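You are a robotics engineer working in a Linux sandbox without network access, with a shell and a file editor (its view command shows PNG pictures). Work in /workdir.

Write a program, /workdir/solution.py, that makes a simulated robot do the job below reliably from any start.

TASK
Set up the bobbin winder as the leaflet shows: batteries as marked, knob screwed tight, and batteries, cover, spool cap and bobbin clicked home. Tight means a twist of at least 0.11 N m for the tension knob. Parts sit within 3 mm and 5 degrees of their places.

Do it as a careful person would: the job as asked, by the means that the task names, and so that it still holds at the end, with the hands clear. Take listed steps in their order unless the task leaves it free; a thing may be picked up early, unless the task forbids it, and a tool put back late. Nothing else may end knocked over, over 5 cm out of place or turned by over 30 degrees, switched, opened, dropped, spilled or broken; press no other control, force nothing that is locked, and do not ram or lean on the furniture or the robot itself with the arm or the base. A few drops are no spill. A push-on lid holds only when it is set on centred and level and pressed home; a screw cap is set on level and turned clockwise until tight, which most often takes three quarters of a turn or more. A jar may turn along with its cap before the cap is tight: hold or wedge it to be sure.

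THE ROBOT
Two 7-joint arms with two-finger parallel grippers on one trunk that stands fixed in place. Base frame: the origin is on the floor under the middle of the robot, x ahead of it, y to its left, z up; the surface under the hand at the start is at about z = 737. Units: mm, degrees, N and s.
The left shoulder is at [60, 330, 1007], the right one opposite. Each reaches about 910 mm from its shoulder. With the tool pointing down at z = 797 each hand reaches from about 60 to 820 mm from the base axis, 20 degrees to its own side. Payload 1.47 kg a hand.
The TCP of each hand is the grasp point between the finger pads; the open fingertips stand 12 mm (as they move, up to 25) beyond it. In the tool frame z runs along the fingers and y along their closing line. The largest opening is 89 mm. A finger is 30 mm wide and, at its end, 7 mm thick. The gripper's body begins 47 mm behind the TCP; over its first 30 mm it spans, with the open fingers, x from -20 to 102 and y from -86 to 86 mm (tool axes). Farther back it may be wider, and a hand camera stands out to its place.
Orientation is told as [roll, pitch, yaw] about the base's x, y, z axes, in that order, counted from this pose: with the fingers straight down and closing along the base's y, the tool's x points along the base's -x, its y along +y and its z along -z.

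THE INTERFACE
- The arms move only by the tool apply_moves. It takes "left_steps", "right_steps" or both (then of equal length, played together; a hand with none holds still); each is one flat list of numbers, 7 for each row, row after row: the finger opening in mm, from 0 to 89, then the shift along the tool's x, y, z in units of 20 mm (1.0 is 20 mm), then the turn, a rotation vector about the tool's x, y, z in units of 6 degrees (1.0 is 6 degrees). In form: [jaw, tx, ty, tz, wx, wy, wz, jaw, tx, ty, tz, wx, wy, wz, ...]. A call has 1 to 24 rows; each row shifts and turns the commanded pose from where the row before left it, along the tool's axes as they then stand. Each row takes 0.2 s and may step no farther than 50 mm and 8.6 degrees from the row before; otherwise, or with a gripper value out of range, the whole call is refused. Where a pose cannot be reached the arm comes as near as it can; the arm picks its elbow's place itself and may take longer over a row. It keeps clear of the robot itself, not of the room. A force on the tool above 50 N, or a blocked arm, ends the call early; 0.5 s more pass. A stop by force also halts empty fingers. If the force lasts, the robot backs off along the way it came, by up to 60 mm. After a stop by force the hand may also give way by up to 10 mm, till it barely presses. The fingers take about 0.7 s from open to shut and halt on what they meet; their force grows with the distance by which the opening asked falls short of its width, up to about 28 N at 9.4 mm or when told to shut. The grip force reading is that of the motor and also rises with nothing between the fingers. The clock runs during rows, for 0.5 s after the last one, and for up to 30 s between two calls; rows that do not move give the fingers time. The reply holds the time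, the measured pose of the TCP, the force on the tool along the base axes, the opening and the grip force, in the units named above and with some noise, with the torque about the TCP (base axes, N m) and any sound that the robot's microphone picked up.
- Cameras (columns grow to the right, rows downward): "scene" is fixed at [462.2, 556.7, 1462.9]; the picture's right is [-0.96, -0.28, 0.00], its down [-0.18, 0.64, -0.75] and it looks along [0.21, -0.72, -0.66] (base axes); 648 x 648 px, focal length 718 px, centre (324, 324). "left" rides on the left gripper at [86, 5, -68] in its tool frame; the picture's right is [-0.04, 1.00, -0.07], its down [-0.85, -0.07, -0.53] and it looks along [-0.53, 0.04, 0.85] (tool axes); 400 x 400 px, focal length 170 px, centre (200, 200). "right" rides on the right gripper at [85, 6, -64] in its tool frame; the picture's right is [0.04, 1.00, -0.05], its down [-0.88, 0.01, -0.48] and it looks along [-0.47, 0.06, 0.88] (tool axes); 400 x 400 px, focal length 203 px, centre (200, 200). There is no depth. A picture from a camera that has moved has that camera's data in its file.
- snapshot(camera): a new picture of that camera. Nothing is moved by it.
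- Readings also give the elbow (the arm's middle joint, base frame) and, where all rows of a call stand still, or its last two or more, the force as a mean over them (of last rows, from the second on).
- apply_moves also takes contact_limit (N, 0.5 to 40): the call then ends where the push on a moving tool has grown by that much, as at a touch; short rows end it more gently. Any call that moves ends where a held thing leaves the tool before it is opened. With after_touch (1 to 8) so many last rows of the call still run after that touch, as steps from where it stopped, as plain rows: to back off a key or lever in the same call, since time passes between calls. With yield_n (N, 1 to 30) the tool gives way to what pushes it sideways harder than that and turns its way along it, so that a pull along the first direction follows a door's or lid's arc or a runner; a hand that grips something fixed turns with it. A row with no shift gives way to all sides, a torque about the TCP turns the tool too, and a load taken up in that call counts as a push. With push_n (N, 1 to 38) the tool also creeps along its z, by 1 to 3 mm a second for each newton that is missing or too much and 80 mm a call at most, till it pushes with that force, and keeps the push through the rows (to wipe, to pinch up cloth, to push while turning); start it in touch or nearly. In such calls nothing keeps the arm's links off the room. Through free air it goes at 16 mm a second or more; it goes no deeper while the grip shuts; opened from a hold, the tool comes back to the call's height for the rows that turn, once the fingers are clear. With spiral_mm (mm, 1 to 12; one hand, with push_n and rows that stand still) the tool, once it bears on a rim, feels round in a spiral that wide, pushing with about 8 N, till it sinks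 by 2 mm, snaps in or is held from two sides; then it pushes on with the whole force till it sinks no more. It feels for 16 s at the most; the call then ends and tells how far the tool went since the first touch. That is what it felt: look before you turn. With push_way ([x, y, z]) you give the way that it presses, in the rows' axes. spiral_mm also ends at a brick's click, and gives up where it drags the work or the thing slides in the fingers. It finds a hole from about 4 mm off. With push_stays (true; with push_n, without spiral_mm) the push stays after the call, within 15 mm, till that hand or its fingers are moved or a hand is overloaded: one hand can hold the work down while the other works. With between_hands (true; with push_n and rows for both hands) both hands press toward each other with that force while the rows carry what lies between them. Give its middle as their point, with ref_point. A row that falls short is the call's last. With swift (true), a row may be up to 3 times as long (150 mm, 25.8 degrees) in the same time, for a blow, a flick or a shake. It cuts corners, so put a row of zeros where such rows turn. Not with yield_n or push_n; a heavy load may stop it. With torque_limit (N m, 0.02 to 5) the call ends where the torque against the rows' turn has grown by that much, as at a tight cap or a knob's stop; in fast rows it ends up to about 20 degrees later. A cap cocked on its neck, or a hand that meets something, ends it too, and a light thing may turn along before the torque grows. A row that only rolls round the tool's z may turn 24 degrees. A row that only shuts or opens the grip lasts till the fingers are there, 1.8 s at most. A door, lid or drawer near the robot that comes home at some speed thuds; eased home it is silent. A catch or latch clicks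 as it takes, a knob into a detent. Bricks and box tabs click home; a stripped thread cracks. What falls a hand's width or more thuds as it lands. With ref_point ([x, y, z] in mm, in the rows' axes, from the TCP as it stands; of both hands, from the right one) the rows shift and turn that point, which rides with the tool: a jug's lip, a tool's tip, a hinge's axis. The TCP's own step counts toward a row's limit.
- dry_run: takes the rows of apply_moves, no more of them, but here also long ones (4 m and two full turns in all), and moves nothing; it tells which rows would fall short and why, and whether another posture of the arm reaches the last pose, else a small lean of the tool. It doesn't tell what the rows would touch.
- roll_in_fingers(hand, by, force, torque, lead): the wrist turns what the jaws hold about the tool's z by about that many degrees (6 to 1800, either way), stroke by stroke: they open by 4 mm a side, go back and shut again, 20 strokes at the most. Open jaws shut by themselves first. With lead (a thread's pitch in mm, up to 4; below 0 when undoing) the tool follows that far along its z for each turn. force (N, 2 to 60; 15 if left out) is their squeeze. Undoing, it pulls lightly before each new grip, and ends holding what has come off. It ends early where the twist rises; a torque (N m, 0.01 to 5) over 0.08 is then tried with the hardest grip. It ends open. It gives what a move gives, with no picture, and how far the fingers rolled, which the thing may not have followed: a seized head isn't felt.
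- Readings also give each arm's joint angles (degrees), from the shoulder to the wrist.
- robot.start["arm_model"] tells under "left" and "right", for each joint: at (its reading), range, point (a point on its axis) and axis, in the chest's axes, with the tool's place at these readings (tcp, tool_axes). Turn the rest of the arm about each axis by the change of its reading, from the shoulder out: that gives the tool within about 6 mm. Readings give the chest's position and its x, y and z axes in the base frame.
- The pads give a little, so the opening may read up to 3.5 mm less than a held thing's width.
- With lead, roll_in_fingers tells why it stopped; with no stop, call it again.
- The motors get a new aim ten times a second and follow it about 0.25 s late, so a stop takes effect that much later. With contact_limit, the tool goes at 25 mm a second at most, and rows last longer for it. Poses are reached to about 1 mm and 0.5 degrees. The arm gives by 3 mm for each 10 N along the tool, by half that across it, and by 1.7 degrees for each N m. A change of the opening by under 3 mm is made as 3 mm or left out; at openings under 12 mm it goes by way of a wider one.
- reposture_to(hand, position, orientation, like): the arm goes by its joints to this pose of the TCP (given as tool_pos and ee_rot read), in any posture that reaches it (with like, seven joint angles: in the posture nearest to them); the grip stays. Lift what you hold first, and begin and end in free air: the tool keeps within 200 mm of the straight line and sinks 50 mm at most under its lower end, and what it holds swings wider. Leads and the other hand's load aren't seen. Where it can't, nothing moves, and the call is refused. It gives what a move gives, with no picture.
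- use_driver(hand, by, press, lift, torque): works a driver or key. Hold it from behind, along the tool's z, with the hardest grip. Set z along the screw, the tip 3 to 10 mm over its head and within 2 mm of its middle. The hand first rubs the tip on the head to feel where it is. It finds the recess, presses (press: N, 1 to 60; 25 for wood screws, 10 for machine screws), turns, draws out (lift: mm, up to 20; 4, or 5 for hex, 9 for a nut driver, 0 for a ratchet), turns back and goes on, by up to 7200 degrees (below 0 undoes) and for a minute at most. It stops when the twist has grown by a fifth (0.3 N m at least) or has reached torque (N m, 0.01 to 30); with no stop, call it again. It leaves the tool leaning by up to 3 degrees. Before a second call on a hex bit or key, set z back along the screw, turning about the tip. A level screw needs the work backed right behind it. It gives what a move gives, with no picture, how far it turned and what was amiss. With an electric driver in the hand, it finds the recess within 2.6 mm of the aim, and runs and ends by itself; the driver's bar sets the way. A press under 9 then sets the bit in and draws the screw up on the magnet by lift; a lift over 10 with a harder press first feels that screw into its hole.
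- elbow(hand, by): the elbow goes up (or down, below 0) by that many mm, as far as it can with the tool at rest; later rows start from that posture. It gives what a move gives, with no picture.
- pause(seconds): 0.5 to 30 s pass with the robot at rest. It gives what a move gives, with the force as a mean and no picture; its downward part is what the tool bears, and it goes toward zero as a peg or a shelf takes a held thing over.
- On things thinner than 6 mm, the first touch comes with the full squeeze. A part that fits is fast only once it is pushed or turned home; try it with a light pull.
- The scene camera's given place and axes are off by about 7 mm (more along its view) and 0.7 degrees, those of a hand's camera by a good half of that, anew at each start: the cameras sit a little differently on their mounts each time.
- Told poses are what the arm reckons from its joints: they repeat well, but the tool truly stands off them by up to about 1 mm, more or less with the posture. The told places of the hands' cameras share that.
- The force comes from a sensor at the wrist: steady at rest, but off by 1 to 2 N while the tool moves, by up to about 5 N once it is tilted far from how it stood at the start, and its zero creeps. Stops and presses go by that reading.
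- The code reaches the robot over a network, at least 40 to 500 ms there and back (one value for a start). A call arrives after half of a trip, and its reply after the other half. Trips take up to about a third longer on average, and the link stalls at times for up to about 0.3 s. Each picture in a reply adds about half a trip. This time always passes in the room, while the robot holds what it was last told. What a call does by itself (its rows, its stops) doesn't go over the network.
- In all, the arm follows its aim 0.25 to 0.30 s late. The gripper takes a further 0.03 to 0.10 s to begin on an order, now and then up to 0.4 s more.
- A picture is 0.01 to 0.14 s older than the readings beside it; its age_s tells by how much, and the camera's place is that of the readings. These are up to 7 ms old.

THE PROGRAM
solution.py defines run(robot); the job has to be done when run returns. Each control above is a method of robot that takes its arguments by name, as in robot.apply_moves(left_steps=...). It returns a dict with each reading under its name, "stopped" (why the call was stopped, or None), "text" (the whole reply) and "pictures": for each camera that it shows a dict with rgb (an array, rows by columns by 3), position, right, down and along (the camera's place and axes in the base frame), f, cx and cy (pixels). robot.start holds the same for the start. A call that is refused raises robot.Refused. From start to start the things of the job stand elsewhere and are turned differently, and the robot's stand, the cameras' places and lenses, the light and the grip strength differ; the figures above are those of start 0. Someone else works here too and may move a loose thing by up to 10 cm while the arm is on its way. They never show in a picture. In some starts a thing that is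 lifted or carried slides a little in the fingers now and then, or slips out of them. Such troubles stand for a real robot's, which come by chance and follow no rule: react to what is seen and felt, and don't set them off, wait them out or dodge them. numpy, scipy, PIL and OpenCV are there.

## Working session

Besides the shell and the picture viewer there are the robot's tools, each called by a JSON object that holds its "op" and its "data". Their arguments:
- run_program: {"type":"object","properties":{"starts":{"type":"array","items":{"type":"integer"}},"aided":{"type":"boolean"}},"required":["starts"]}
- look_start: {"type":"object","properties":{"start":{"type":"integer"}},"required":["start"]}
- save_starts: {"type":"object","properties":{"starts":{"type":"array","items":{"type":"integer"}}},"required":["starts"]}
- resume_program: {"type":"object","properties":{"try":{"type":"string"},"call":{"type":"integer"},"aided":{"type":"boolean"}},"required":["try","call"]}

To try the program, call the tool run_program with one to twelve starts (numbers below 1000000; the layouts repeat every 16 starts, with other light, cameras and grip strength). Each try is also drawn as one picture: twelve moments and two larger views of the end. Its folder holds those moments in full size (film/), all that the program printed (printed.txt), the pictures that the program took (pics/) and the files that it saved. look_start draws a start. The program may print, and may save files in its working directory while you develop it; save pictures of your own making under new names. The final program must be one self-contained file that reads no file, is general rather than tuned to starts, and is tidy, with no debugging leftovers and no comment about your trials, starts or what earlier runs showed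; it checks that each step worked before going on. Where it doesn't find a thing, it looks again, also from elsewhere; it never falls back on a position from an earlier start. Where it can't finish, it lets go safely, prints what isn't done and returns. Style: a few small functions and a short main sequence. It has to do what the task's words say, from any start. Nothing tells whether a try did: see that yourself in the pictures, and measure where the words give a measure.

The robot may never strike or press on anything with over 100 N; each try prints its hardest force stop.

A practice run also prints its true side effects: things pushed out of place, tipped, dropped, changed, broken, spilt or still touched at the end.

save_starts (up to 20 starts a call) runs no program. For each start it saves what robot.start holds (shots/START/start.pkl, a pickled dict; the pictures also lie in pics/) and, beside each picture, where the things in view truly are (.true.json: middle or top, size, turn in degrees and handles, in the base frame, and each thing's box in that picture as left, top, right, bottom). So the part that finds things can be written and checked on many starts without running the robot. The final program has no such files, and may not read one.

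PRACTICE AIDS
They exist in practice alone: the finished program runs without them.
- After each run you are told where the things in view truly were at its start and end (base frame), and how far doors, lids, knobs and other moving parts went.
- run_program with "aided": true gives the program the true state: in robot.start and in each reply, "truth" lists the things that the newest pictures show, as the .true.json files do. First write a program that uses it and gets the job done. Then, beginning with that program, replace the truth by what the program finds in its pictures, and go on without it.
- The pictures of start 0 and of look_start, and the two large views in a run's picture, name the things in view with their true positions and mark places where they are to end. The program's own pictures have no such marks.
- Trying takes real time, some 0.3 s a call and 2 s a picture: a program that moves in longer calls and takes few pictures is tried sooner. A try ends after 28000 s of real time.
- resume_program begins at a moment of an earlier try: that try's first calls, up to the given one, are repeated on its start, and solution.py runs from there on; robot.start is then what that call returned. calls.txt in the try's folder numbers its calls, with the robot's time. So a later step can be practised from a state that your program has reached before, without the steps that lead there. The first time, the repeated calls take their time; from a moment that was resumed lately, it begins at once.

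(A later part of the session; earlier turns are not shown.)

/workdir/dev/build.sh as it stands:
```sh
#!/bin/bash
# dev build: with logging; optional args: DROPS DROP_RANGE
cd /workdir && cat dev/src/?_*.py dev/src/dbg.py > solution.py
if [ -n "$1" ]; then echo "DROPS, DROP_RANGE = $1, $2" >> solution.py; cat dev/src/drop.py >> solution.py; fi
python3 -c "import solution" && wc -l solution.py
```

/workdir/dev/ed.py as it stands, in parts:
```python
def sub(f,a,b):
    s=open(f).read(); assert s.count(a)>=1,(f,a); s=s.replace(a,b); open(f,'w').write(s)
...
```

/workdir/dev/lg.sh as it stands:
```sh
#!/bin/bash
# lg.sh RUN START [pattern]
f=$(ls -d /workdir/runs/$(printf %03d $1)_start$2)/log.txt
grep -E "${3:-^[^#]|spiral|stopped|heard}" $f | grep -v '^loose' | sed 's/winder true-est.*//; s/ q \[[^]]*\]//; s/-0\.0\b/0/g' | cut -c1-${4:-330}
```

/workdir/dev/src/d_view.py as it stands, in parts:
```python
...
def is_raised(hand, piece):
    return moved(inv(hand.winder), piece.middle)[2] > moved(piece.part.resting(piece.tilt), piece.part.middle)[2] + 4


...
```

```bash
cd /workdir && cat dev/src/f_job.py dev/src/dbg.py dev/src/drop.py; cat dev/ed.py; cat dev/summ.py
```

```text
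# ---------------------------------------------------------------- the job

EMPTY = 1.0           # fingers that shut to less than this hold nothing
CLICK_FORCE = 42.0    # the hardest press, in N
TIGHT = 0.16          # the twist for the knob, in N m
LOOKOUTS = (50, 220), (-20, 60), (120, 100), (-70, 250), (110, 320)   # in the winder's frame, on either side


def find_winder(bench):
    for hand, (y, spin) in product(bench.hands, ((-40, 0), (-40, 70), (-40, -70), (-200, 0), (120, 0))):
        rough, share = spot_winder([bench.use(hand).look_at(np.array([660, y, hand.level]), 340, spin=spin)])
        if share > 0.8:
            return rough
    raise Failed("the winder is not to be seen")


def gauge(bench, hand, rough):
    """Measures the winder and the mount of this hand's camera by views and a touch; gives the views."""
    side, plate = np.sign(hand.shoulder[1]), moved(rough, (0, 0, PLATE_TOP))
    views = [bench.use(hand).look_at(plate, distance, lean, side * spin)
             for distance, lean, spin in ((230, 25, -75), (330, 28, 0), (220, 5, 0), (230, 25, 75))]
    hand.winder, hand.mount = measure_winder(views, rough, height_spread=12)
    _, touching = plan_touch(bench, [hand], (-2, -30, PLATE_TOP), 0)
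    hand.travel(shift(z=12) @ touching, jaw=0)
    if not hand.touch(shift(z=-10) @ touching):
        raise Failed("the winder is not where it was seen")
    hand.bear_down(2, touching[2, 3] - 10)
    log('touched', hand.pose[2, 3] - touching[2, 3], hand.coordinates(touching))
    felt = shift(z=hand.pose[2, 3] - touching[2, 3]) @ hand.winder
    hand.winder, hand.mount = measure_winder(views, felt, height_spread=0.1)
    return views


def survey(bench):
    """Measures the winder with both hands and sees what lies on either side; gives the views of the winder."""
    for hand in bench.hands:
        hand.swing(hand.home())
    rough = find_winder(bench)
    views = [view for hand in bench.hands for view in gauge(bench, hand, rough)]
    scale = np.mean([scale_of(hand.winder) for hand in bench.hands])
    for hand in bench.hands:
        hand.winder = hand.winder @ sized(scale / scale_of(hand.winder))
    for y in (-230, 230):
        bench.notice(bench.look_twice(moved(rough, (30, y, 0)), 280))
    return views


def read_goals(views):
    """The pieces as they are to sit on the winder, the batteries turned as the marks in their bays show."""
    return [Piece(part, shift(*spot, part.seat) @ turn(z=plus_heading(views, spot) if part is BATTERY else 0))
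            for part, spot in STEPS]


def find(bench, part, fallen):
    """Looks for a loose part of this kind: where one was last seen, then all over the board."""
    sides = (1, -1) if part in (BATTERY, COVER) else (-1, 1)
    places = [place_of(piece.pose) for piece in bench.loose if piece.part is part]
    places += [moved(bench.right.winder, (x, side * y, 0)) for (x, y), side in product(LOOKOUTS, sides)]
    best, best_rank = None, 0
    for place in places:
        for piece in bench.notice(bench.look_twice(place), part if fallen else None):
            rank = piece.score + 0.4 * is_raised(bench.right, piece)
            if piece.part is part and rank > best_rank:
                best, best_rank = piece, rank
        if best_rank > 0.7:
            break
    if not best:
        raise Failed(f"the {part.name} is not to be found")
    bench.loose = [best] + [other for other in bench.loose if apart(best, other)]
    return best


def pick_up(bench, piece, plan, certain):
    """Grips the piece unless, with its place not yet certain, the last look misses it; tells whether it did."""
    hand, part = bench.use(plan.hand), piece.part
    hand.travel(piece.pose @ plan.take @ shift(z=-HOVER), plan.grasp.jaw)
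    spread = 3, 3, 0, 2 * (part in (BATTERY, COVER))
    pose, share = settle([hand.look()], piece.shape, piece.pose, spread, reaches=(6, 4, 2))
    log('hover', place_of(pose - piece.pose), share); check(part, hand, pose)
    if share < 0.4 or norm(place_of(pose - piece.pose)) > 6:
        if not certain:
            return False
        pose = piece.pose
    grasp = pose @ plan.take
    if hand.touch(grasp, force=5) and norm(place_of(hand.pose - grasp)) > 4:
        raise Failed(f"something is in the way of the {part.name}")
    hand.grip(0)
    if not EMPTY < hand.opening < plan.grasp.width + 11:
        raise Failed(f"the {part.name} is not between the fingers")
    ahead, _, deeper = place_of(inv(grasp) @ hand.pose)
    hand.held = Piece(part, inv(plan.put @ shift(ahead, 0, deeper)), piece.tilt)
    bench.loose.remove(piece)
    return True


def carry(bench, hand, end):
    """Carries the held part to this pose of the tool, high enough to clear what lies between."""
    boxes = np.vstack([gripper_boxes(hand.opening), bounds(hand.held.points)])
    obstacles = bench.obstacles(hand)
    for height in max(hand.pose[2, 3] + 20, end[2, 3]) + np.arange(0, 130, 8):
        over = [hand.within_reach(shift(z=height - pose[2, 3]) @ pose) for pose in (hand.pose, end)]
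        if all(gap(pose, boxes, obstacles) > 11 for pose in hand.line(*over, step=10)):
            break
    hand.go(over[0], step=15)
    hand.go(over[1], end, step=20)


def release(hand):
    """Lets go and backs off; a finger that lies under the part is first drawn out level."""
    hand.ease_off()
    hand.grip(min(hand.opening + 10, 89))
    hand.held = None
    if abs(hand.pose[2, 1]) > 0.6:
        hand.touch(shift(*-40 * hand.pose[:2, 2]) @ hand.pose)
    hand.go(hand.pose @ shift(z=-HOVER), step=10)


def set_down(bench, hand, seat):
    """Leaves the held part on the board, where it can best be taken on toward its seat."""
    def total_strain(place):
        onward = plan_grasp(bench, place[1], None if place[1].tilt else seat)
        return place[0] + (onward.strain if onward else 100)

    places = list(islice(free_places(hand, hand.held, hand.opening, bench.obstacles(hand)), 80))
    if not places:
        hand.touch(shift(z=hand.level - hand.pose[2, 3]) @ hand.pose)
        release(hand)
        raise Failed("there is no room on the board")
    _, piece, end = min(places[::len(places) // 20 | 1], key=total_strain)
    log('NOTE set down', place_of(inv(hand.winder) @ piece.pose).round(), hand.coordinates(end)[3:].round())
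    carry(bench, hand, shift(z=14) @ end)
    hand.touch(shift(z=max(-9, hand.level + 1 - lowest(end, hand.opening + 10))) @ end)
    release(hand)
    bench.loose.insert(0, piece)
    return piece


def fetch(bench, goal, fallen):
    """Takes up a part in a grasp that suits its seat; one that lies badly is first set down better."""
    part = goal.part
    piece, certain = find(bench, part, fallen), False
    for _ in range(8):
        direct = not piece.tilt and not is_raised(bench.right, piece) and plan_grasp(bench, piece, goal.pose)
        plan = direct or plan_grasp(bench, piece)
        if not plan:
            raise Failed(f"the {part.name} is out of reach")
        log('plan', plan.hand.name, plan.strain, plan.hand.coordinates(piece.pose @ plan.take), piece.tilt, piece.score, bool(direct))
        taken = pick_up(bench, piece, plan, certain)
        if taken and direct:
            return plan.hand
        expected = set_down(bench, plan.hand, goal.pose) if taken else piece
        piece = find(bench, part, fallen)
        certain = norm(piece.middle - expected.middle) < 2
        if piece.tilt == expected.tilt == 90 and piece.pose[:, 2] @ expected.pose[:, 2] < 0:
            piece.pose = piece.pose @ shift(*part.middle) @ turn(x=180) @ shift(*-part.middle)   # both ends look alike
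    raise Failed(f"the {part.name} cannot be taken up")


def set_on(bench, goal, fallen):
    """Fetches a part and sets it on the winder, so that it is guided toward its seat."""
    part = goal.part
    hand = fetch(bench, goal, fallen)
    carry(bench, hand, hand.winder @ goal.pose @ shift(z=part.entry + 14) @ inv(hand.held.pose))
    bench.follow_winder([hand.look()])
    check(part, hand, hand.pose @ hand.held.pose)
    home = hand.winder @ goal.pose @ inv(hand.held.pose)
    caught = home[2, 3] + part.caught * bench.scale
    for ahead in (0, 3, -3):
        aside = shift(*ahead * home[:2, 0]) @ home
        hand.go(shift(z=hand.pose[2, 3] - home[2, 3]) @ aside)
        hand.touch(shift(z=-2) @ aside)
        log('touch at', place_of(hand.pose - home))
        hand.bear_down(7, home[2, 3])
        if hand.pose[2, 3] > caught:
            hand.feel_round(3)
            log('spiral to', place_of(hand.pose - home))
            hand.bear_down(7, home[2, 3])
        log('down at', place_of(hand.pose - home))
        if hand.pose[2, 3] < caught:
            return release(hand)
        hand.go(shift(z=6) @ hand.pose)
    raise Failed(f"the {part.name} does not go on")


def is_set_on(bench, goal):
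    """Looks at the winder; tells whether the part is on its seat or on the way into it."""
    views = bench.look_twice(moved(bench.right.winder, (0, 0, PLATE_TOP)))
    bench.follow_winder(views)
    hand, part = views[0].hand, goal.part
    others = bench.fitted_solids(hand, part)
    piece = match([view.without(others) for view in views], part, hand.winder @ goal.pose @ shift(z=4), (2, 2, 4, 2))
    x, y, z = place_of(inv(hand.winder @ goal.pose) @ piece.pose)
    log('seated', np.array([x, y, z]), piece.score); check(part, hand, hand.winder @ goal.pose)
    if piece.score > 0.47 and np.hypot(x, y) < 4 and -4 < z < part.caught + 2:
        return True
    bench.notice(views, fallen=part)
    return False


def press(bench, goal, force):
    """Presses a part down with the fingertips, at most till it clicks; gives its height above its seat."""
    part, jaw = goal.part, 14 if goal.part in (SPOOL, BOBBIN) else 0
    hand, home = plan_touch(bench, bench.hands, moved(goal.pose, (0, 0, part.top)), jaw)
    hand.travel(shift(z=22) @ home, jaw)
    hand.touch(shift(z=-4) @ home)
    log('press from', place_of(hand.pose - home), hand.coordinates(home)[3:])
    hand.bear_down(force, home[2, 3] - 4, click=True)
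    height = hand.pose[2, 3] - home[2, 3]
    log('pressed to', place_of(hand.pose - home), hand.heard)
    hand.ease_off()
    hand.go(hand.pose @ shift(z=-HOVER), step=10)
    return height


def screw_tight(bench, goal, height):
    """Turns the knob, which stands this high above its seat, down its thread till it is tight."""
    jaw = KNOB.width * bench.scale + SPARE
    hand, home = plan_touch(bench, bench.hands, moved(goal.pose, (0, 0, KNOB.hold + 1)), jaw, leans=(0,))
    hand.travel(shift(z=30) @ home, jaw)
    hand.go(shift(z=height) @ home, contact_limit=5)
    hand.grip(0)
    hand.bear_down(4, home[2, 3])
    for _ in range(8):
        reply = hand.read(hand.robot.roll_in_fingers(hand=hand.name, by=1800, force=20, torque=TIGHT, lead=1.0))
        log('knob at', place_of(hand.pose - home))
        if reply["stopped"]:
            break
    hand.grip(jaw)
    hand.go(hand.pose @ shift(z=-HOVER), step=10)
    if "torque asked" not in str(reply["stopped"]):
        raise Failed("the tension knob does not get tight")


def fasten(bench, goal):
    """Clicks or screws a part home and makes sure by touch that it sits at its height."""
    part = goal.part
    height = press(bench, goal, CLICK_FORCE if part.clicks else 4)
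    if part is KNOB:
        screw_tight(bench, goal, height)
        height = press(bench, goal, 4)
    if abs(height) > 2.5 or (part.clicks and not any("snap" in hand.heard for hand in bench.hands)):
        raise Failed(f"the {part.name} does not go home")
    bench.fitted.append(goal)


def recover(bench, seat=None):
    """Frees the hands, and notes where a part that slipped out may lie."""
    for hand in bench.hands:
        if hand.held:
            hand.grip(0)
        if hand.held and hand.opening < EMPTY:
            x, y, _ = place_of(hand.pose)
            bench.loose.insert(0, Piece(hand.held.part, shift(x, y, hand.level)))
            hand.held = None
        if hand.held:
            set_down(bench, hand, seat)
        elif hand.opening > hand.jaw + 3:
            release(hand)


def fit_part(bench, goal):
    """Fits one part; after each round it sees how things stand and goes on from there."""
    bench.right.heard = bench.left.heard = ""
    trouble = Failed(f"the {goal.part.name} does not stay on")
    for tried in range(9):
        try:
            recover(bench, goal.pose)
            if tried and is_set_on(bench, goal):
                return fasten(bench, goal)
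            set_on(bench, goal, fallen=tried > 0)
        except Failed as error:
            trouble = error
            log('TROUBLE', error)
    raise trouble


def withdraw(bench):
    """Sets down whatever is still held and takes both hands clear."""
    try:
        recover(bench)
        bench.use(None)
    except Failed as error:
        print(f"The hands cannot be taken clear: {error}")


def run(robot):
    bench = Bench(robot)
    try:
        for goal in read_goals(survey(bench)):
            log('=====', goal.part.name)
            fit_part(bench, goal)
    except Failed as error:
        print(f"Not fitted: {', '.join(part.name for part, _ in STEPS[len(bench.fitted):])}; {error}")
    withdraw(bench)

# ---------------------------------------------------------------- development only
import pickle as _pickle, builtins as _b, time as _time
_LOG = open('log.txt', 'w')
def log(*a):
    _b.print(*[np.round(x, 2).tolist() if isinstance(x, (np.ndarray, float, np.floating)) else x for x in a], file=_LOG, flush=True)
def print(*a):
    _b.print(*a); log('PRINT', *a)
TRUTH = {}
_KNOWN = ('stopped', 'text', 't', 'truth', 'pictures', 'chest position', 'chest axes', 'taken')
class Spy:
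    def __init__(s, robot):
        s._r, s.start, s.Refused, s.n, s.shots, s.last = robot, robot.start, robot.Refused, 0, [], robot.start
        s.tag = ''
        s._truth(robot.start)
    def _truth(s, r):
        seen = {}
        for t in r.get('truth') or []:
            seen.setdefault(t['name'], []).append(t)
        TRUTH.update(seen)
    def __getattr__(s, name):
        def call(**k):
            try:
                r = getattr(s._r, name)(**k)
            except s.Refused as e:
                log('REFUSED', name, str(e)[:300]); raise
            s.n += 1
            s._truth(r)
            if name == 'snapshot':
                c = k['camera']; pic = dict(r['pictures'][c]); pic.update(cam=c, truth=r.get('truth'), call=s.n)
                import inspect
                pic['tag'] = s.tag or '<'.join(f.function for f in inspect.stack(0)[3:5])
                if c != 'scene':
                    pic.update(p=np.array(s.last[c + '_tool_pos']), R=Rotation.from_euler('xyz', s.last[c + '_ee_rot'], degrees=True).as_matrix() @ np.diag([-1., 1, -1]), opening=s.last[c + '_opening'])
                log(f'#{s.n} shot {len(s.shots)} {c} {pic["tag"]}')
                s.shots.append(pic)
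            elif name == 'dry_run':
                log(f'#{s.n} dry', r['text'][:200])
            else:
                s.last = r
                h = k.get('hand') or ('left' if 'left_steps' in k else 'right')
                opt = {a: (np.round(b, 2).tolist() if isinstance(b, (list, float)) else b) for a, b in k.items() if 'steps' not in a and a not in ('hand', 'position', 'orientation', 'like', 'push_way')}
                extra = [l for l in r['text'].split('\n') if not l.startswith(('left_', 'right_', 't:', 'chest', 'left joints', 'right joints'))]
                log(f'#{s.n} t{r["t"]} {h[0]} {name[:5]}{len(k.get(h + "_steps", [])) // 7}', opt or '', r[h + '_tool_pos'], r[h + '_ee_rot'], 'F', r[h + '_wrist_force'], 'M', r[h + '_moment'], 'jaw', r[h + '_opening'], r[h + '_gripper_force'], 'q', [int(q) for q in r[h + '_joint angles']], *extra)
            return r
        return call
_NAMES = {BATTERY: 'battery', COVER: 'battery cover', KNOB: 'tension knob', SPOOL: 'large thread spool', CAP: 'spool cap', BOBBIN: 'large bobbin'}
def check(part, hand, pose):
    if _NAMES[part] not in TRUTH: return
    t = min(TRUTH[_NAMES[part]], key=lambda t: norm(np.array(t['centre']) - place_of(pose))); W = TRUTH['bobbin winder'][0]
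    Tw = shift(*W['centre'][:2], W['foot_top_z'][0]) @ turn(z=W['yaw'] + 90) @ sized(W['size'][0] / 200)
    log('TRUE', part.name, 'true-est', np.array(t['centre']) - moved(pose, (0, 0, (part.points[:, 2].min() + part.top) / 2)), 'tilt', t['tilt'],
        'in winder', moved(inv(Tw), t['centre']), 'winder true-est', place_of(Tw - hand.winder), W['yaw'] + 90 - heading(hand.winder[:, 0]))
_look = Hand.look
def _look2(hand):
    view = _look(hand)
    hand.robot.shots[-1].update(mount=hand.mount.copy(), winder=hand.winder.copy())
    return view
Hand.look = _look2
_run = run
def run(robot):
    spy = Spy(robot)
    try:
        _run(spy)
    except Failed as e:
        print('FAILED', e)
    finally:
        log('cpu', _time.process_time())
        _pickle.dump(spy.shots, open('shots.pkl', 'wb'))

# ---------------------------------------------------------------- drop harness (dev)
_rng = np.random.default_rng()
_dropped = {}
def carry(bench, hand, end, _carry=carry):
    key = len(bench.fitted)
    if key in _dropped or key not in DROPS:
        return _carry(bench, hand, end)
    _dropped[key] = 1
    go, calls = hand.go, []
    hand.go = lambda *st, **k: calls.append(st)
    _carry(bench, hand, end)
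    del hand.go
    u = _rng.uniform(*DROP_RANGE)
    hand.go(calls[0][0], step=15)
    way = hand.line(calls[0][0], calls[1][0], 4)
    hand.go(way[min(int(u * len(way)), len(way) - 1)], step=20)
    log('NOTE drop', round(u, 2), place_of(inv(hand.winder) @ hand.pose @ hand.held.pose).round())
    hand.grip(hand.opening + 12); hand.grip(0)
    raise Failed('dropped')
def sub(f,a,b):
    s=open(f).read(); assert s.count(a)>=1,(f,a); s=s.replace(a,b); open(f,'w').write(s)
def between(f,a,b,new):
    s=open(f).read(); i=s.index(a); k=s.index(b,i) if b else len(s); open(f,'w').write(s[:i]+new+s[k:])
a,m,c,d,e,j=['/workdir/dev/src/'+n+'.py' for n in ('a_head','b_model','c_hand','d_view','e_bench','f_job')]
import sys,re,glob
for d in sorted(glob.glob(f'/workdir/runs/{int(sys.argv[1]):03d}_start*'),key=lambda s:int(s.split('start')[-1])):
    if len(sys.argv)>2 and d.split('start')[-1] not in sys.argv[2:]: continue
    out=[d.split('_')[-1]]
    for l in open(d+'/log.txt'):
        v=lambda k=0: [round(float(x),1) for x in re.findall(r'\[([^]]*)\]',l)[k].split(',')]
        if l.startswith('====='): out.append('\n  '+l.split()[-1][:4])
        elif l.startswith('plan'): out.append(l.split()[1][0].upper()+str(round(float(l.split()[2]))))
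        elif l.startswith('TRUE') and max(map(abs,v()[:2]))>2.4: out.append(('T'+str(v()) if not prev.startswith('seated') else '@'+str([round(x) for x in v(1)])+'t'+l.split('tilt')[1].split()[0]).replace(' ',''))
        elif l.startswith('winder') and float(l.split()[-1])<.7: out.append('w'+l.split()[-1])
        elif l.startswith('hover') and float(l.split()[-1])<.6: out.append('h'+l.split()[-1])
        elif l.startswith('touch at'): out.append(f't{v()[2]}')
        elif l.startswith('spiral'): out.append('S'+str(v()).replace(' ',''))
        elif l.startswith('down at'): out.append(f'd{v()[2]}')
        elif l.startswith('pressed'): out.append(f'p{v()[2]}')
        elif l.startswith('seated') and (.4<float(l.split()[-1])<.62): out.append('seated'+str(v()).replace(' ','')+l.split()[-1])
        elif l.startswith('cpu'): out.append(l.strip())
        elif l.startswith('knob at'): out.append(f'k{v()[2]}')
        elif l.startswith(('PRINT','TROUBLE','REFUSED','NOTE')): out.append('<'+l.strip().replace('TROUBLE','!').replace('NOTE ','').replace('.0','').replace('stopped in row','row').replace('the held thing left the tool','SLIP')[:44]+'>')
        prev=l
        if 'heard:' in l: out.append('*'+l.split('heard:')[1].split()[0])
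    print(' '.join(out) if len(sys.argv)>2 else ' '.join(out).replace('\n ','|'))
```

```bash
cd /workdir/dev && cp -r src src_v4 && cat > /tmp/e1.py <<'EOF'
from ed import *
sub(j,"""            rank = piece.score + 0.4 * is_raised(bench.right, piece)
""","""            rank = piece.score + 0.4 * (not bench.fitted and is_raised(bench.right, piece))
""")
sub(j,'''    """Looks for a loose part of this kind: where one was last seen, then all over the board."""
''','''    """Looks for a loose part of this kind: where one was last seen, then all over the board.

    Of two batteries, one that has fallen onto the winder comes first.
    """
''')
EOF
PYTHONPATH=. python3 /tmp/e1.py && cd .. && dev/build.sh "(0,1,4,6)" "(0.0,0.9)"
```

```text
1301 solution.py
```

{"op": "run_program", "data": {"starts": [58,59,60,61,62,63], "aided": true}}

```text
start 58: the program ran to its end; ended at 561 s after 289 calls; force stops 0; side effects: none; picture: runs/025_start58/film.png
truly, at the start (base frame, mm): large thread spool middle [763.0, -209.0, 766.0], turned 70.0 degrees; battery middle [745.0, 211.0, 751.0], turned 173.0 degrees; battery middle [756.0, 299.0, 751.0], turned 173.0 degrees; battery cover middle [844.0, 254.0, 756.0], turned -146.0 degrees; tension knob middle [680.0, -183.0, 747.0], turned -67.0 degrees; spool cap middle [775.0, -268.0, 747.0], turned -176.0 degrees; large bobbin middle [631.0, -272.0, 744.0], turned -93.0 degrees; orange thread reel middle [593.0, 752.0, 748.0], turned -97.0 degrees; case middle [803.0, 750.0, 756.0], turned -97.0 degrees
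truly, at the end (base frame, mm): large thread spool middle [763.0, -209.0, 766.0], turned 70.0 degrees; battery middle [823.0, 179.0, 751.0], turned 176.0 degrees; battery middle [728.0, -24.0, 779.0], turned -98.0 degrees; battery cover middle [844.0, 254.0, 756.0], turned -146.0 degrees; tension knob middle [680.0, -183.0, 747.0], turned -67.0 degrees; spool cap middle [775.0, -268.0, 747.0], turned -176.0 degrees; large bobbin middle [631.0, -272.0, 744.0], turned -93.0 degrees
Not fitted: battery, cover, tension knob, spool, spool cap, bobbin; the battery is out of reach

start 59: the program ran to its end; ended at 1162 s after 588 calls; force stops 0; side effects: none; picture: runs/025_start59/film.png
truly, at the start (base frame, mm): large thread spool middle [730.0, -153.0, 768.0], turned -126.0 degrees; battery middle [643.0, 232.0, 753.0], turned -175.0 degrees; battery middle [636.0, 318.0, 753.0], turned -175.0 degrees; battery cover middle [737.0, 278.0, 758.0], turned -171.0 degrees; tension knob middle [620.0, -160.0, 750.0], turned -84.0 degrees; spool cap middle [764.0, -217.0, 749.0], turned 139.0 degrees; large bobbin middle [627.0, -239.0, 746.0], turned -154.0 degrees; orange thread reel middle [384.0, 734.0, 750.0], turned -85.0 degrees; case middle [590.0, 776.0, 758.0], turned -85.0 degrees
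truly, at the end (base frame, mm): large thread spool middle [602.0, 96.0, 795.0], turned 116.0 degrees; battery cover middle [672.0, 30.0, 782.0], turned 95.0 degrees; tension knob middle [605.0, 27.0, 785.0], turned -70.0 degrees; bobbin winder middle [640.0, 27.0, 788.0], turned -85.0 degrees; green-edged project board middle [659.0, 29.0, 738.0], turned -85.0 degrees

start 60: the program ran to its end; ended at 1457 s after 667 calls; force stops 0; side effects: none; picture: runs/025_start60/film.png
truly, at the start (base frame, mm): large thread spool middle [711.0, -307.0, 777.0], turned 19.0 degrees; battery middle [740.0, 77.0, 762.0], turned 169.0 degrees; battery middle [756.0, 159.0, 762.0], turned 170.0 degrees; battery cover middle [843.0, 123.0, 766.0], turned 42.0 degrees; tension knob middle [641.0, -268.0, 758.0], turned 132.0 degrees; spool cap middle [698.0, -376.0, 757.0], turned 26.0 degrees; large bobbin middle [621.0, -389.0, 754.0], turned -75.0 degrees; orange thread reel middle [631.0, 640.0, 757.0], turned -101.0 degrees; bobbin winder middle [683.0, -110.0, 797.0], turned -101.0 degrees
truly, at the end (base frame, mm): large thread spool middle [666.0, -32.0, 804.0], turned 168.0 degrees; battery cover middle [716.0, -117.0, 792.0], turned 79.0 degrees; tension knob middle [649.0, -100.0, 794.0], turned 156.0 degrees; spool cap middle [665.0, -32.0, 842.0], turned 45.0 degrees; large bobbin middle [640.0, -169.0, 796.0], turned -56.0 degrees; bobbin winder middle [684.0, -110.0, 797.0], turned -101.0 degrees; green-edged project board middle [702.0, -114.0, 745.0], turned -101.0 degrees

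start 61: the program ran to its end; ended at 1212 s after 625 calls; force stops 0; side effects: none; picture: runs/025_start61/film.png
truly, at the start (base frame, mm): large thread spool middle [684.0, -242.0, 769.0], turned -154.0 degrees; battery middle [631.0, 168.0, 754.0], turned -1.0 degrees; battery middle [618.0, 256.0, 754.0], turned 175.0 degrees; battery cover middle [737.0, 185.0, 759.0], turned 132.0 degrees; tension knob middle [567.0, -235.0, 750.0], turned -74.0 degrees; spool cap middle [696.0, -350.0, 750.0], turned -62.0 degrees; large bobbin middle [592.0, -287.0, 747.0], turned -135.0 degrees; bobbin winder middle [607.0, -37.0, 788.0], turned -91.0 degrees; green-edged project board middle [627.0, -37.0, 739.0], turned -91.0 degrees; pattern binder middle [859.0, -582.0, 889.0], turned -91.0 degrees
truly, at the end (base frame, mm): battery middle [640.0, -64.0, 782.0], turned -91.0 degrees; battery cover middle [640.0, -37.0, 783.0], turned -91.0 degrees; large bobbin middle [577.0, -99.0, 787.0], turned -123.0 degrees; bobbin winder middle [608.0, -36.0, 788.0], turned -91.0 degrees; green-edged project board middle [627.0, -37.0, 739.0], turned -91.0 degrees

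start 62: the program ran to its end; ended at 1256 s after 665 calls; force stops 0; side effects: none; picture: runs/025_start62/film.png
truly, at the start (base frame, mm): large thread spool middle [729.0, -199.0, 772.0], turned 4.0 degrees; battery middle [650.0, 211.0, 756.0], turned -177.0 degrees; battery middle [645.0, 297.0, 756.0], turned -177.0 degrees; battery cover middle [723.0, 247.0, 761.0], turned 95.0 degrees; tension knob middle [639.0, -196.0, 752.0], turned 85.0 degrees; spool cap middle [749.0, -287.0, 752.0], turned 36.0 degrees; large bobbin middle [639.0, -237.0, 749.0], turned -57.0 degrees; bobbin winder middle [643.0, 7.0, 792.0], turned -87.0 degrees; green-edged project board middle [662.0, 9.0, 740.0], turned -87.0 degrees
truly, at the end (base frame, mm): large thread spool middle [606.0, 79.0, 800.0], turned 22.0 degrees; battery cover middle [677.0, 8.0, 787.0], turned 93.0 degrees; tension knob middle [607.0, 8.0, 790.0], turned -173.0 degrees; spool cap middle [605.0, 79.0, 838.0], turned 89.0 degrees; large bobbin middle [615.0, -63.0, 791.0], turned -72.0 degrees; bobbin winder middle [643.0, 6.0, 792.0], turned -87.0 degrees; green-edged project board middle [662.0, 8.0, 740.0], turned -87.0 degrees

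start 63: the program ran to its end; ended at 1039 s after 550 calls; force stops 0; side effects: none; picture: runs/025_start63/film.png
truly, at the start (base frame, mm): large thread spool middle [710.0, -294.0, 778.0], turned -143.0 degrees; battery middle [668.0, 106.0, 765.0], turned 177.0 degrees; battery middle [673.0, 191.0, 765.0], turned -3.0 degrees; battery cover middle [762.0, 158.0, 769.0], turned 174.0 degrees; tension knob middle [620.0, -352.0, 761.0], turned 84.0 degrees; spool cap middle [694.0, -361.0, 761.0], turned -52.0 degrees; large bobbin middle [625.0, -281.0, 758.0], turned -160.0 degrees; orange thread reel middle [482.0, 644.0, 762.0], turned -93.0 degrees; case middle [691.0, 657.0, 770.0], turned -93.0 degrees
truly, at the end (base frame, mm): large thread spool middle [612.0, -24.0, 802.0], turned -114.0 degrees; battery cover middle [667.0, -93.0, 791.0], turned 86.0 degrees; tension knob middle [606.0, -86.0, 794.0], turned -159.0 degrees; spool cap middle [612.0, -24.0, 836.0], turned -26.0 degrees; large bobbin middle [606.0, -148.0, 795.0], turned 118.0 degrees; bobbin winder middle [638.0, -91.0, 796.0], turned -94.0 degrees; green-edged project board middle [656.0, -92.0, 750.0], turned -93.0 degrees
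```

```bash
cd /workdir && python3 dev/summ.py 25; dev/lg.sh 25 58 'loose|plan|NOTE|TROUBLE|=====' | cut -c1-260 | head -30
```

```text
start58 | batt L8 <drop 0.18 [22, 163, 73]> <! dropped> @[22,162,12]t23 L8 h0.05 T[81.4,11.6,-0.3] L8 w0.69 t10.7 d10.7 *snap p0.1 | batt <! the battery is out of reach> @[31,-27,39]t11 <! the battery is out of reach> @[31,-27,39]t11 <! the battery is out of reach> @[31,-27,39]t11 <! the battery is out of reach> @[31,-27,39]t11 <! the battery is out of reach> @[31,-27,39]t11 <! the battery is out of reach> @[31,-27,39]t11 <! the battery is out of reach> @[31,-27,39]t11 <! the battery is out of reach> @[31,-27,39]t11 <! the battery is out of reach> <PRINT Not fitted: battery, cover, tension kn> cpu 96.34
start59 | batt L6 <drop 0.37 [25, 166, 73]> <! dropped> @[33,114,13]t176 L6 h0.07 T[-62.2,-6.1,-1.0] L6 t9.0 d8.2 *snap p0.0 | batt L9 h0.57 <set down [-50, 289, 12] [0, 0, 5]> <drop 0.6 [-17, 222, 47]> <! dropped> @[31,-27,41]t14 L6 t8.4 d8.0 *snap p0.0 | cove L6 t1.4 d1.3 *snap p-0.4 | knob R2 t4.7 d4.5 p4.7 k1.0 k-1.9 p-0.1 | spoo R2 <drop 0.42 [29, -75, 105]> <! dropped> @[20,-194,18]t90 R31 <set down [-50, -210, -0] [-44, -31, 35]> L19 <set down [-50, 290, 0] [16, 33, -25]> L2 t0.3 d0.4 p0.5 | cap R5 t9.6 d1.2 *snap p-0.0 | bobb R2 <drop 0.22 [-31, -219, 68]> <! dropped> @[-34,-218,6]t0 R2 t1.5 d1.3 *snap p-0.1 cpu 82.61
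start60 | batt L7 <set down [-51, 170, 12] [-0, 0, -42]> <drop 0.59 [-23, 207, 55]> <! dropped> @[19,183,13]t0 L8 w0.62 t8.8 d8.1 *snap p0.3 | batt L11 <drop 0.2 [21, 151, 87]> <! dropped> @[31,-27,40]t151 L9 t8.7 d8.1 *snap p0.4 | cove R13 h0.03 T[-20.7,-72.8,-0.2] L16 t1.8 d1.7 *snap p-0.3 | knob R2 t5.1 d5.1 p5.0 k2.5 k0.7 p-0.3 | spoo R2 <drop 0.52 [13, -48, 106]> <! dropped> @[-6,18,52]t120 R64 h0.53 <set down [57, -170, 18] [-0, -0, 79]> R15 <set down [-50, -170, 0] [6, 29, -11]> R2 t0.4 d0.3 p0.6 | cap R3 t11.1 d1.6 *snap p0.2 | bobb R2 <drop 0.22 [-11, -222, 67]> <! dropped> @[-12,-220,6]t0 R2 t12.7 d1.0 *snap p0.1 cpu 139.71
start61 | batt L6 <! row 4 (left hand): SLIP; the commanded pos> @[20,201,13]t2 L8 w0.6 T[0.1,-2.5,0.3] t8.9 d8.5 *snap p0.4 | batt L5 <drop 0.68 [29, 82, 81]> <! dropped> @[32,-27,40]t66 L13 w0.53 t14.5 d6.8 *snap p0.6 | cove L4 t21.6 d1.4 *snap p-0.5 | knob R2 t6.3 d6.2 p6.2 k4.6 k2.6 k1.9 p-0.2 | spoo R2 h0.0 T[-65.4,68.9,-0.3] R2 <drop 0.57 [-14, -17, 106]> <! dropped> @[-1,-74,49]t108 R24 <set down [-50, -290, -0] [-1, -50, -91]> R16 <set down [-50, -170, 0] [1, 30, -1]> R2 t64.4 d0.5 p0.6 | cap R3 t11.3 S[-1.2,-1.1,2.5] d2.3 *snap p0.5 | bobb R2 <drop 0.33 [-17, -188, 67]> <! dropped> @[-18,-185,6]t0 R2 t11.6 d1.6 *snap p0.0 cpu 80.68
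start62 | batt L5 <drop 0.28 [23, 183, 73]> <! dropped> @[-20,140,13]t177 L6 t12.8 d7.7 *snap p0.1 | batt L5 <! row 5 (left hand): SLIP; the commanded pos> @[32,-28,40]t179 L5 <! row 6 (left hand): SLIP; the commanded pos> @[32,-28,40]t179 L5 w0.67 t8.2 d7.0 *snap p1.4 | cove L4 t1.7 d1.6 *snap p-0.4 | knob R3 w0.61 t7.0 d7.0 p6.4 k4.9 k2.1 k1.5 p-0.7 | spoo R2 h0.57 <drop 0 [69, -191, 107]> *thud <! dropped> @[68,-190,27]t0 R2 *thud <! row 9 (right hand): SLIP; the commanded po> @[67,-190,27]t0 R2 h0.58 t0.0 d0.2 p0.1 | cap R3 t9.3 d0.7 *snap p-0.1 | bobb R2 <drop 0.77 [-26, -99, 67]> <! dropped> @[-35,-108,12]t90 R67 h0.32 T[-2.6,-2.9,-0.4] R28 h0.41 <set down [-50, -170, -0] [2, -43, 3]> <! row 20 (right hand): SLIP; the commanded p> @[-58,-168,6]t180 R2 w0.64 t6.5 d1.2 *snap p-0.2 cpu 68.54
start63 | batt L9 <drop 0.64 [27, 90, 81]> <! dropped> @[137,84,13]t84 R8 t7.6 d7.1 *snap p0.0 | batt R11 h0.0 T[16.8,63.0,0.7] L11 <drop 0.86 [48, 46, 81]> <! dropped> @[31,-28,40]t12 R11 t7.9 d6.9 *snap p0.4 | cove L7 t9.4 d0.9 *snap p-0.6 | knob R2 t7.3 d4.7 p5.1 k2.1 k0.4 k0.6 p-0.3 | spoo R2 <drop 0.15 [72, -168, 105]> *thud <! dropped> @[70,-168,26]t0 R2 t0.3 d0.3 p0.2 | cap R3 t8.7 d0.6 *snap p-0.4 | bobb R2 <drop 0.85 [-26, -83, 67]> <! dropped> @[-31,-148,5]t0 R3 t11.8 *snap S[-1.0,-0.3,-0.2] d-0.2 p-0.1 cpu 52.35
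===== battery
plan left 7.6 [744.86, 210.9, 771.31, 0, 0, -7.19] 0 0.82 True
NOTE drop 0.18 [22.0, 163.0, 73.0]
TROUBLE dropped
plan left 7.75 [741.64, 167.81, 771.31, 0, 0.0, 10.29] 0 0.8 True
plan left 7.56 [755.62, 297.55, 771.31, 0, 0, -7.13] 0 0.78 True
===== battery
TROUBLE the battery is out of reach
TROUBLE the battery is out of reach
TROUBLE the battery is out of reach
TROUBLE the battery is out of reach
TROUBLE the battery is out of reach
TROUBLE the battery is out of reach
TROUBLE the battery is out of reach
TROUBLE the battery is out of reach
TROUBLE the battery is out of reach
```

View /workdir/runs/025_start58/film.png

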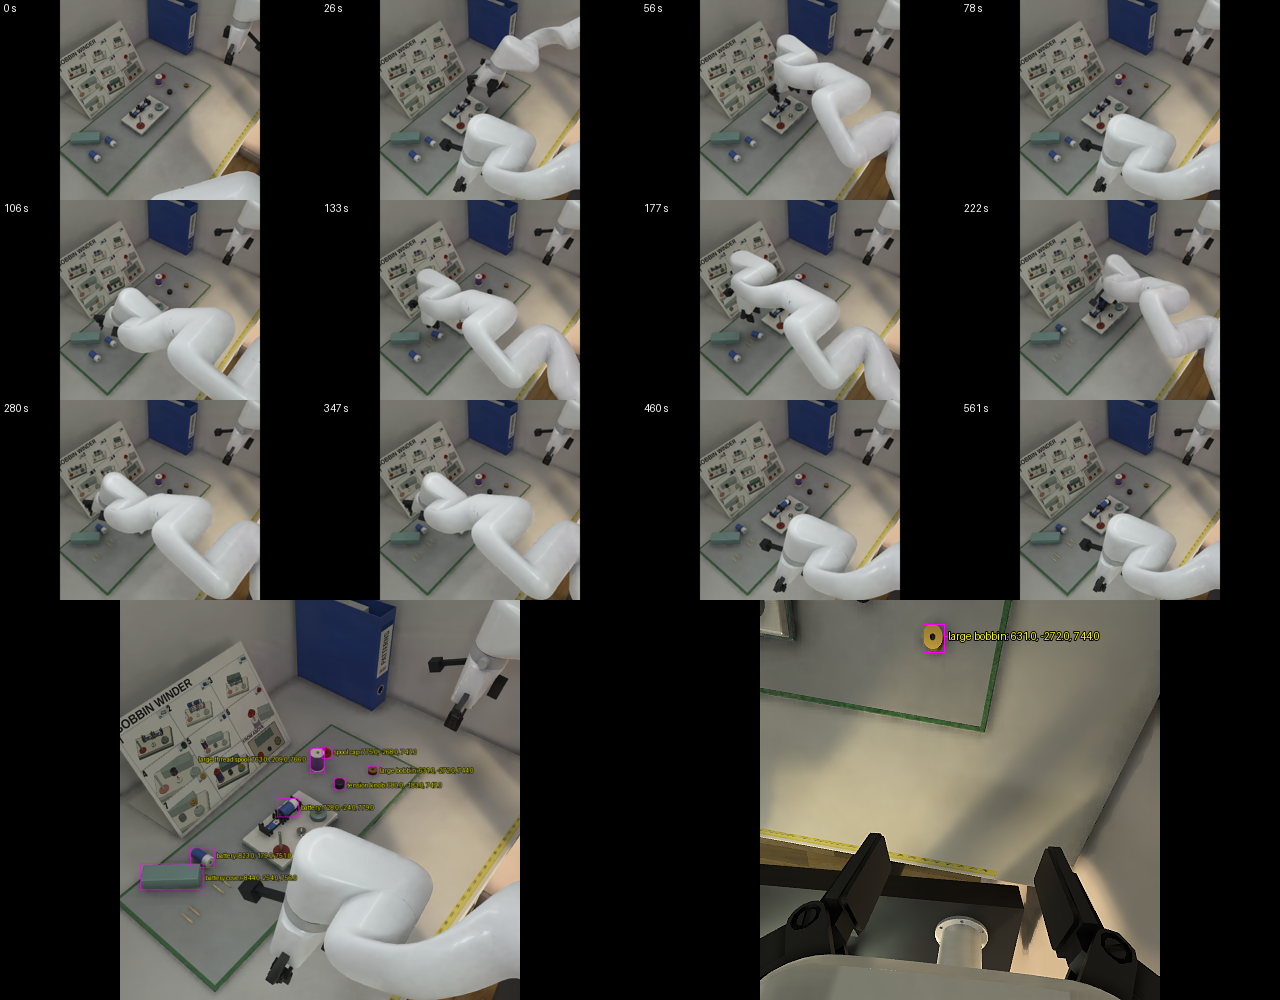

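```bash
cd /workdir && cat dev/exp/plan.py; cat dev/off.py | head -60; grep -E '^(loose|winder|measure)' runs/025_start58/log.txt | cut -c1-300 | sed -n 1,16p
```

```text
import sys; sys.path.insert(0,'/workdir/dev')
from off import *
import off
def seat_of(n):
    p,s=STEPS[n]; return shift(*s,p.seat)@turn(z=-90 if p is BATTERY else 0)
def fake(run,i,nfit):
    S=load(run); b=Bench.__new__(Bench); b.hands=b.right,b.left=FH('right'),FH('left'); b.loose=[]
    for h in b.hands: h.winder=S[i]['winder']; h.mount=S[i]['mount']
    b.fitted=[Piece(STEPS[n][0],seat_of(n)) for n in range(nfit)]
    h=b.right if S[i]['cam']=='right' else b.left
    return b,[mkview(S[i],h),mkview(S[i+1],h)]
def rl(p): return 'roll',round(np.degrees(np.arcsin(p[2,1]))),'lean',round(np.degrees(np.arcsin(p[2,0])))
def chain(b,piece,nfit):
    part,s=STEPS[nfit]; seat=seat_of(nfit)
    for _ in range(4):
        t=time.time()
        if not piece.tilt and not is_raised(b.right,piece) and plan_grasp(b,piece,seat): print('   direct'); return
        p=plan_grasp(b,piece)
        if not p: print('   NONE',round(time.time()-t,1)); return
        b.loose=[q for q in b.loose if q is not piece]
        places=list(islice(free_places(p.hand,Piece(part,inv(p.take),piece.tilt),p.grasp.width,b.obstacles(p.hand)),30))
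        e,new,end=min(places[::len(places) // 20 | 1],key=lambda pl:pl[0]+getattr(plan_grasp(b,pl[1],None if pl[1].tilt else seat),'strain',100))
        print('  ',p.hand.name,round(p.strain,1),'w',round(p.grasp.width),'take',*rl(piece.pose@p.take),'put',*rl(end),round(e,1),new.tilt,'sec',round(time.time()-t,1))
        piece=new; b.loose.insert(0,piece)
if __name__=='__main__':
    off.log=lambda *a: print('  ',*a) if a[0].startswith('NOTE') else 0
    for run,i,n in (('20:44',21,2),('20:44',24,2),('20:43',57,5),('20:40',73,5),('20:41',77,5),('20:42',32,3),('18:20',34,2),('18:20',39,2),('18:23',44,2),('18:21',58,2),('18:21',14,0),('18:21',35,1),('17:23',47,3)):
        b,V=fake(run,i,n); part=STEPS[n][0]
        P=[p for p in b.notice(V,part) if p.part is part]; print(run,i,part.name,[(p.middle.round(),p.tilt,round(float(p.score),2)) for p in P]); chain(b,P[0],n)
    for n,tilt in ((4,90),(5,127),(6,90)):
        for yaw in (0,100,200,300):
            b,V=fake('17:23',42,n); part=STEPS[n][0]; print(part.name,tilt,yaw)
            chain(b,Piece(part,b.right.winder@shift(20,-190)@turn(z=yaw)@part.resting(tilt),tilt),n)
import sys; sys.path.insert(0,'/workdir/dev')
from mont import *
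import os, time
exec(''.join(open(f).read() for f in sorted(glob.glob('/workdir/dev/src/?_*.py'))))
def log(*a): pass
class FH:
    def __init__(s,name): s.name=name; s.mount=np.zeros(6); s.winder=shift(z=745); s.shoulder=np.array([60,330 if name=='left' else -330,1007.])
    stretch=Hand.stretch; home=Hand.home; level=Hand.level; wrist_turn=Hand.wrist_turn; bearing=Hand.bearing; coordinates=Hand.coordinates
def mkview(s,h=None):
    if h is None:
        h=FH(s['cam']); h.mount=s['mount']; h.winder=s['winder']
    h.pose=shift(*s['p']); h.pose[:3,:3]=s['R']; h.opening=s['opening']
    v=View(s,h); v.s=s
    return v
def truths(S):
    T={}
    for s in S:
        d={}
        for t in s.get('truth') or []: d.setdefault(t['name'],[]).append(t)
        for k,v in d.items():
            if len(v)>=len(T.get(k,[])): T[k]=v
    return T
def draw(v,shape,pose,k=3,im=None,col=(255,255,0)):
    if im is None: im=cv2.resize(np.clip(v.rgb*1.25,0,255).astype(np.uint8),None,fx=k,fy=k,interpolation=cv2.INTER_CUBIC)
    for P,t in shape:
        uv=(v.project(moved(pose,P))+.5)*k-.5
        cv2.polylines(im,[cv2.convexHull(np.int32(uv*16))],True,col,1,cv2.LINE_AA,4)
    return im
def crop(v,im,p,r,k=3):
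    c=((v.project(p)+.5)*k).astype(int); return cv2.getRectSubPix(im,(2*r*k,2*r*k),(int(c[0]),int(c[1])))
RUNS=['6:9']+[f'7:{i}' for i in (0,2,3,4,5,6,7,8,10,12)]
np.set_printoptions(precision=2,suppress=True,linewidth=200)

NAMES={'battery':BATTERY,'battery cover':COVER,'tension knob':KNOB,'large thread spool':SPOOL,'spool cap':CAP,'large bobbin':BOBBIN}
measure [700.11, 7.64, 738.37] -6.96 201.36 [0.56, 1.35, 0.85, 0.22, 0.05, -0.07] 0.97
measure [700.11, 7.64, 738.36] -6.96 201.38 [0.56, 1.36, 0.83, 0.23, 0.05, -0.07] 0.97
measure [700.66, 7.77, 738.37] -7.13 201.73 [-2.27, 4.37, 6.48, 0.12, -0.19, -0.11] 0.96
measure [700.53, 7.83, 738.94] -7.11 200.84 [-2.19, 4.46, 7.13, 0.15, -0.19, -0.14] 0.96
loose ('n knob', 679, -183, 0, 0.99) ('bobbin', 631, -271, 0, 0.92) ('spool', 762, -209, 0, 0.86) ('ol cap', 774, -267, 0, 0.81) 4
loose ('cover', 842, 254, 0, 0.94) ('attery', 745, 211, 0, 0.81) ('attery', 756, 298, 0, 0.81) ('n knob', 679, -183, 0, 0.99) ('bobbin', 631, -271, 0, 0.92) ('spool', 762, -209, 0, 0.86) ('ol cap', 774, -267, 0, 0.81) 3
loose ('cover', 842, 254, 0, 0.95) ('attery', 745, 211, 0, 0.82) ('attery', 756, 298, 0, 0.81) ('n knob', 679, -183, 0, 0.99) ('bobbin', 631, -271, 0, 0.92) ('spool', 762, -209, 0, 0.86) ('ol cap', 774, -267, 0, 0.81) 3
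winder [700.02, 7.44, 738.37] -6.96 moved [-0.08, -0.2, 0.0] 0.98
loose ('n knob', 680, -182, 0, 0.74) ('cover', 838, 250, 0, 0.68) ('attery', 741, 167, 0, 0.64) ('bobbin', 634, -271, 0, 0.6) ('attery', 756, 298, 0, 0.81) ('spool', 762, -209, 0, 0.86) ('ol cap', 774, -267, 0, 0.81) 4
loose ('cover', 842, 254, 0, 0.94) ('attery', 742, 168, 0, 0.8) ('attery', 756, 298, 0, 0.79) ('n knob', 680, -182, 0, 0.74) ('bobbin', 634, -271, 0, 0.6) ('spool', 762, -209, 0, 0.86) ('ol cap', 774, -267, 0, 0.81) 3
loose ('cover', 842, 254, 0, 0.95) ('attery', 756, 298, 0, 0.78) ('attery', 823, 179, 0, 0.72) ('n knob', 680, -182, 0, 0.74) ('bobbin', 634, -271, 0, 0.6) ('spool', 762, -209, 0, 0.86) ('ol cap', 774, -267, 0, 0.81) 3
winder [701.57, 6.04, 738.94] -7.04 moved [1.13, -1.59, -0.0] 0.69
winder [699.93, 7.11, 738.36] -7.04 moved [-1.22, 1.25, 0.0] 0.96
loose ('cover', 843, 254, 0, 0.94) ('attery', 823, 179, 0, 0.81) ('n knob', 682, -179, 0, 0.7) ('bobbin', 634, -271, 0, 0.6) ('spool', 762, -209, 0, 0.86) ('ol cap', 774, -267, 0, 0.81) 3
winder [699.85, 6.96, 738.36] -7.11 moved [-0.08, -0.15, 0.0] 0.98
loose ('n knob', 681, -182, 0, 0.74) ('cover', 839, 250, 0, 0.68) ('attery', 823, 179, 0, 0.81) ('bobbin', 634, -271, 0, 0.6) ('spool', 762, -209, 0, 0.86) ('ol cap', 774, -267, 0, 0.81) 2
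```

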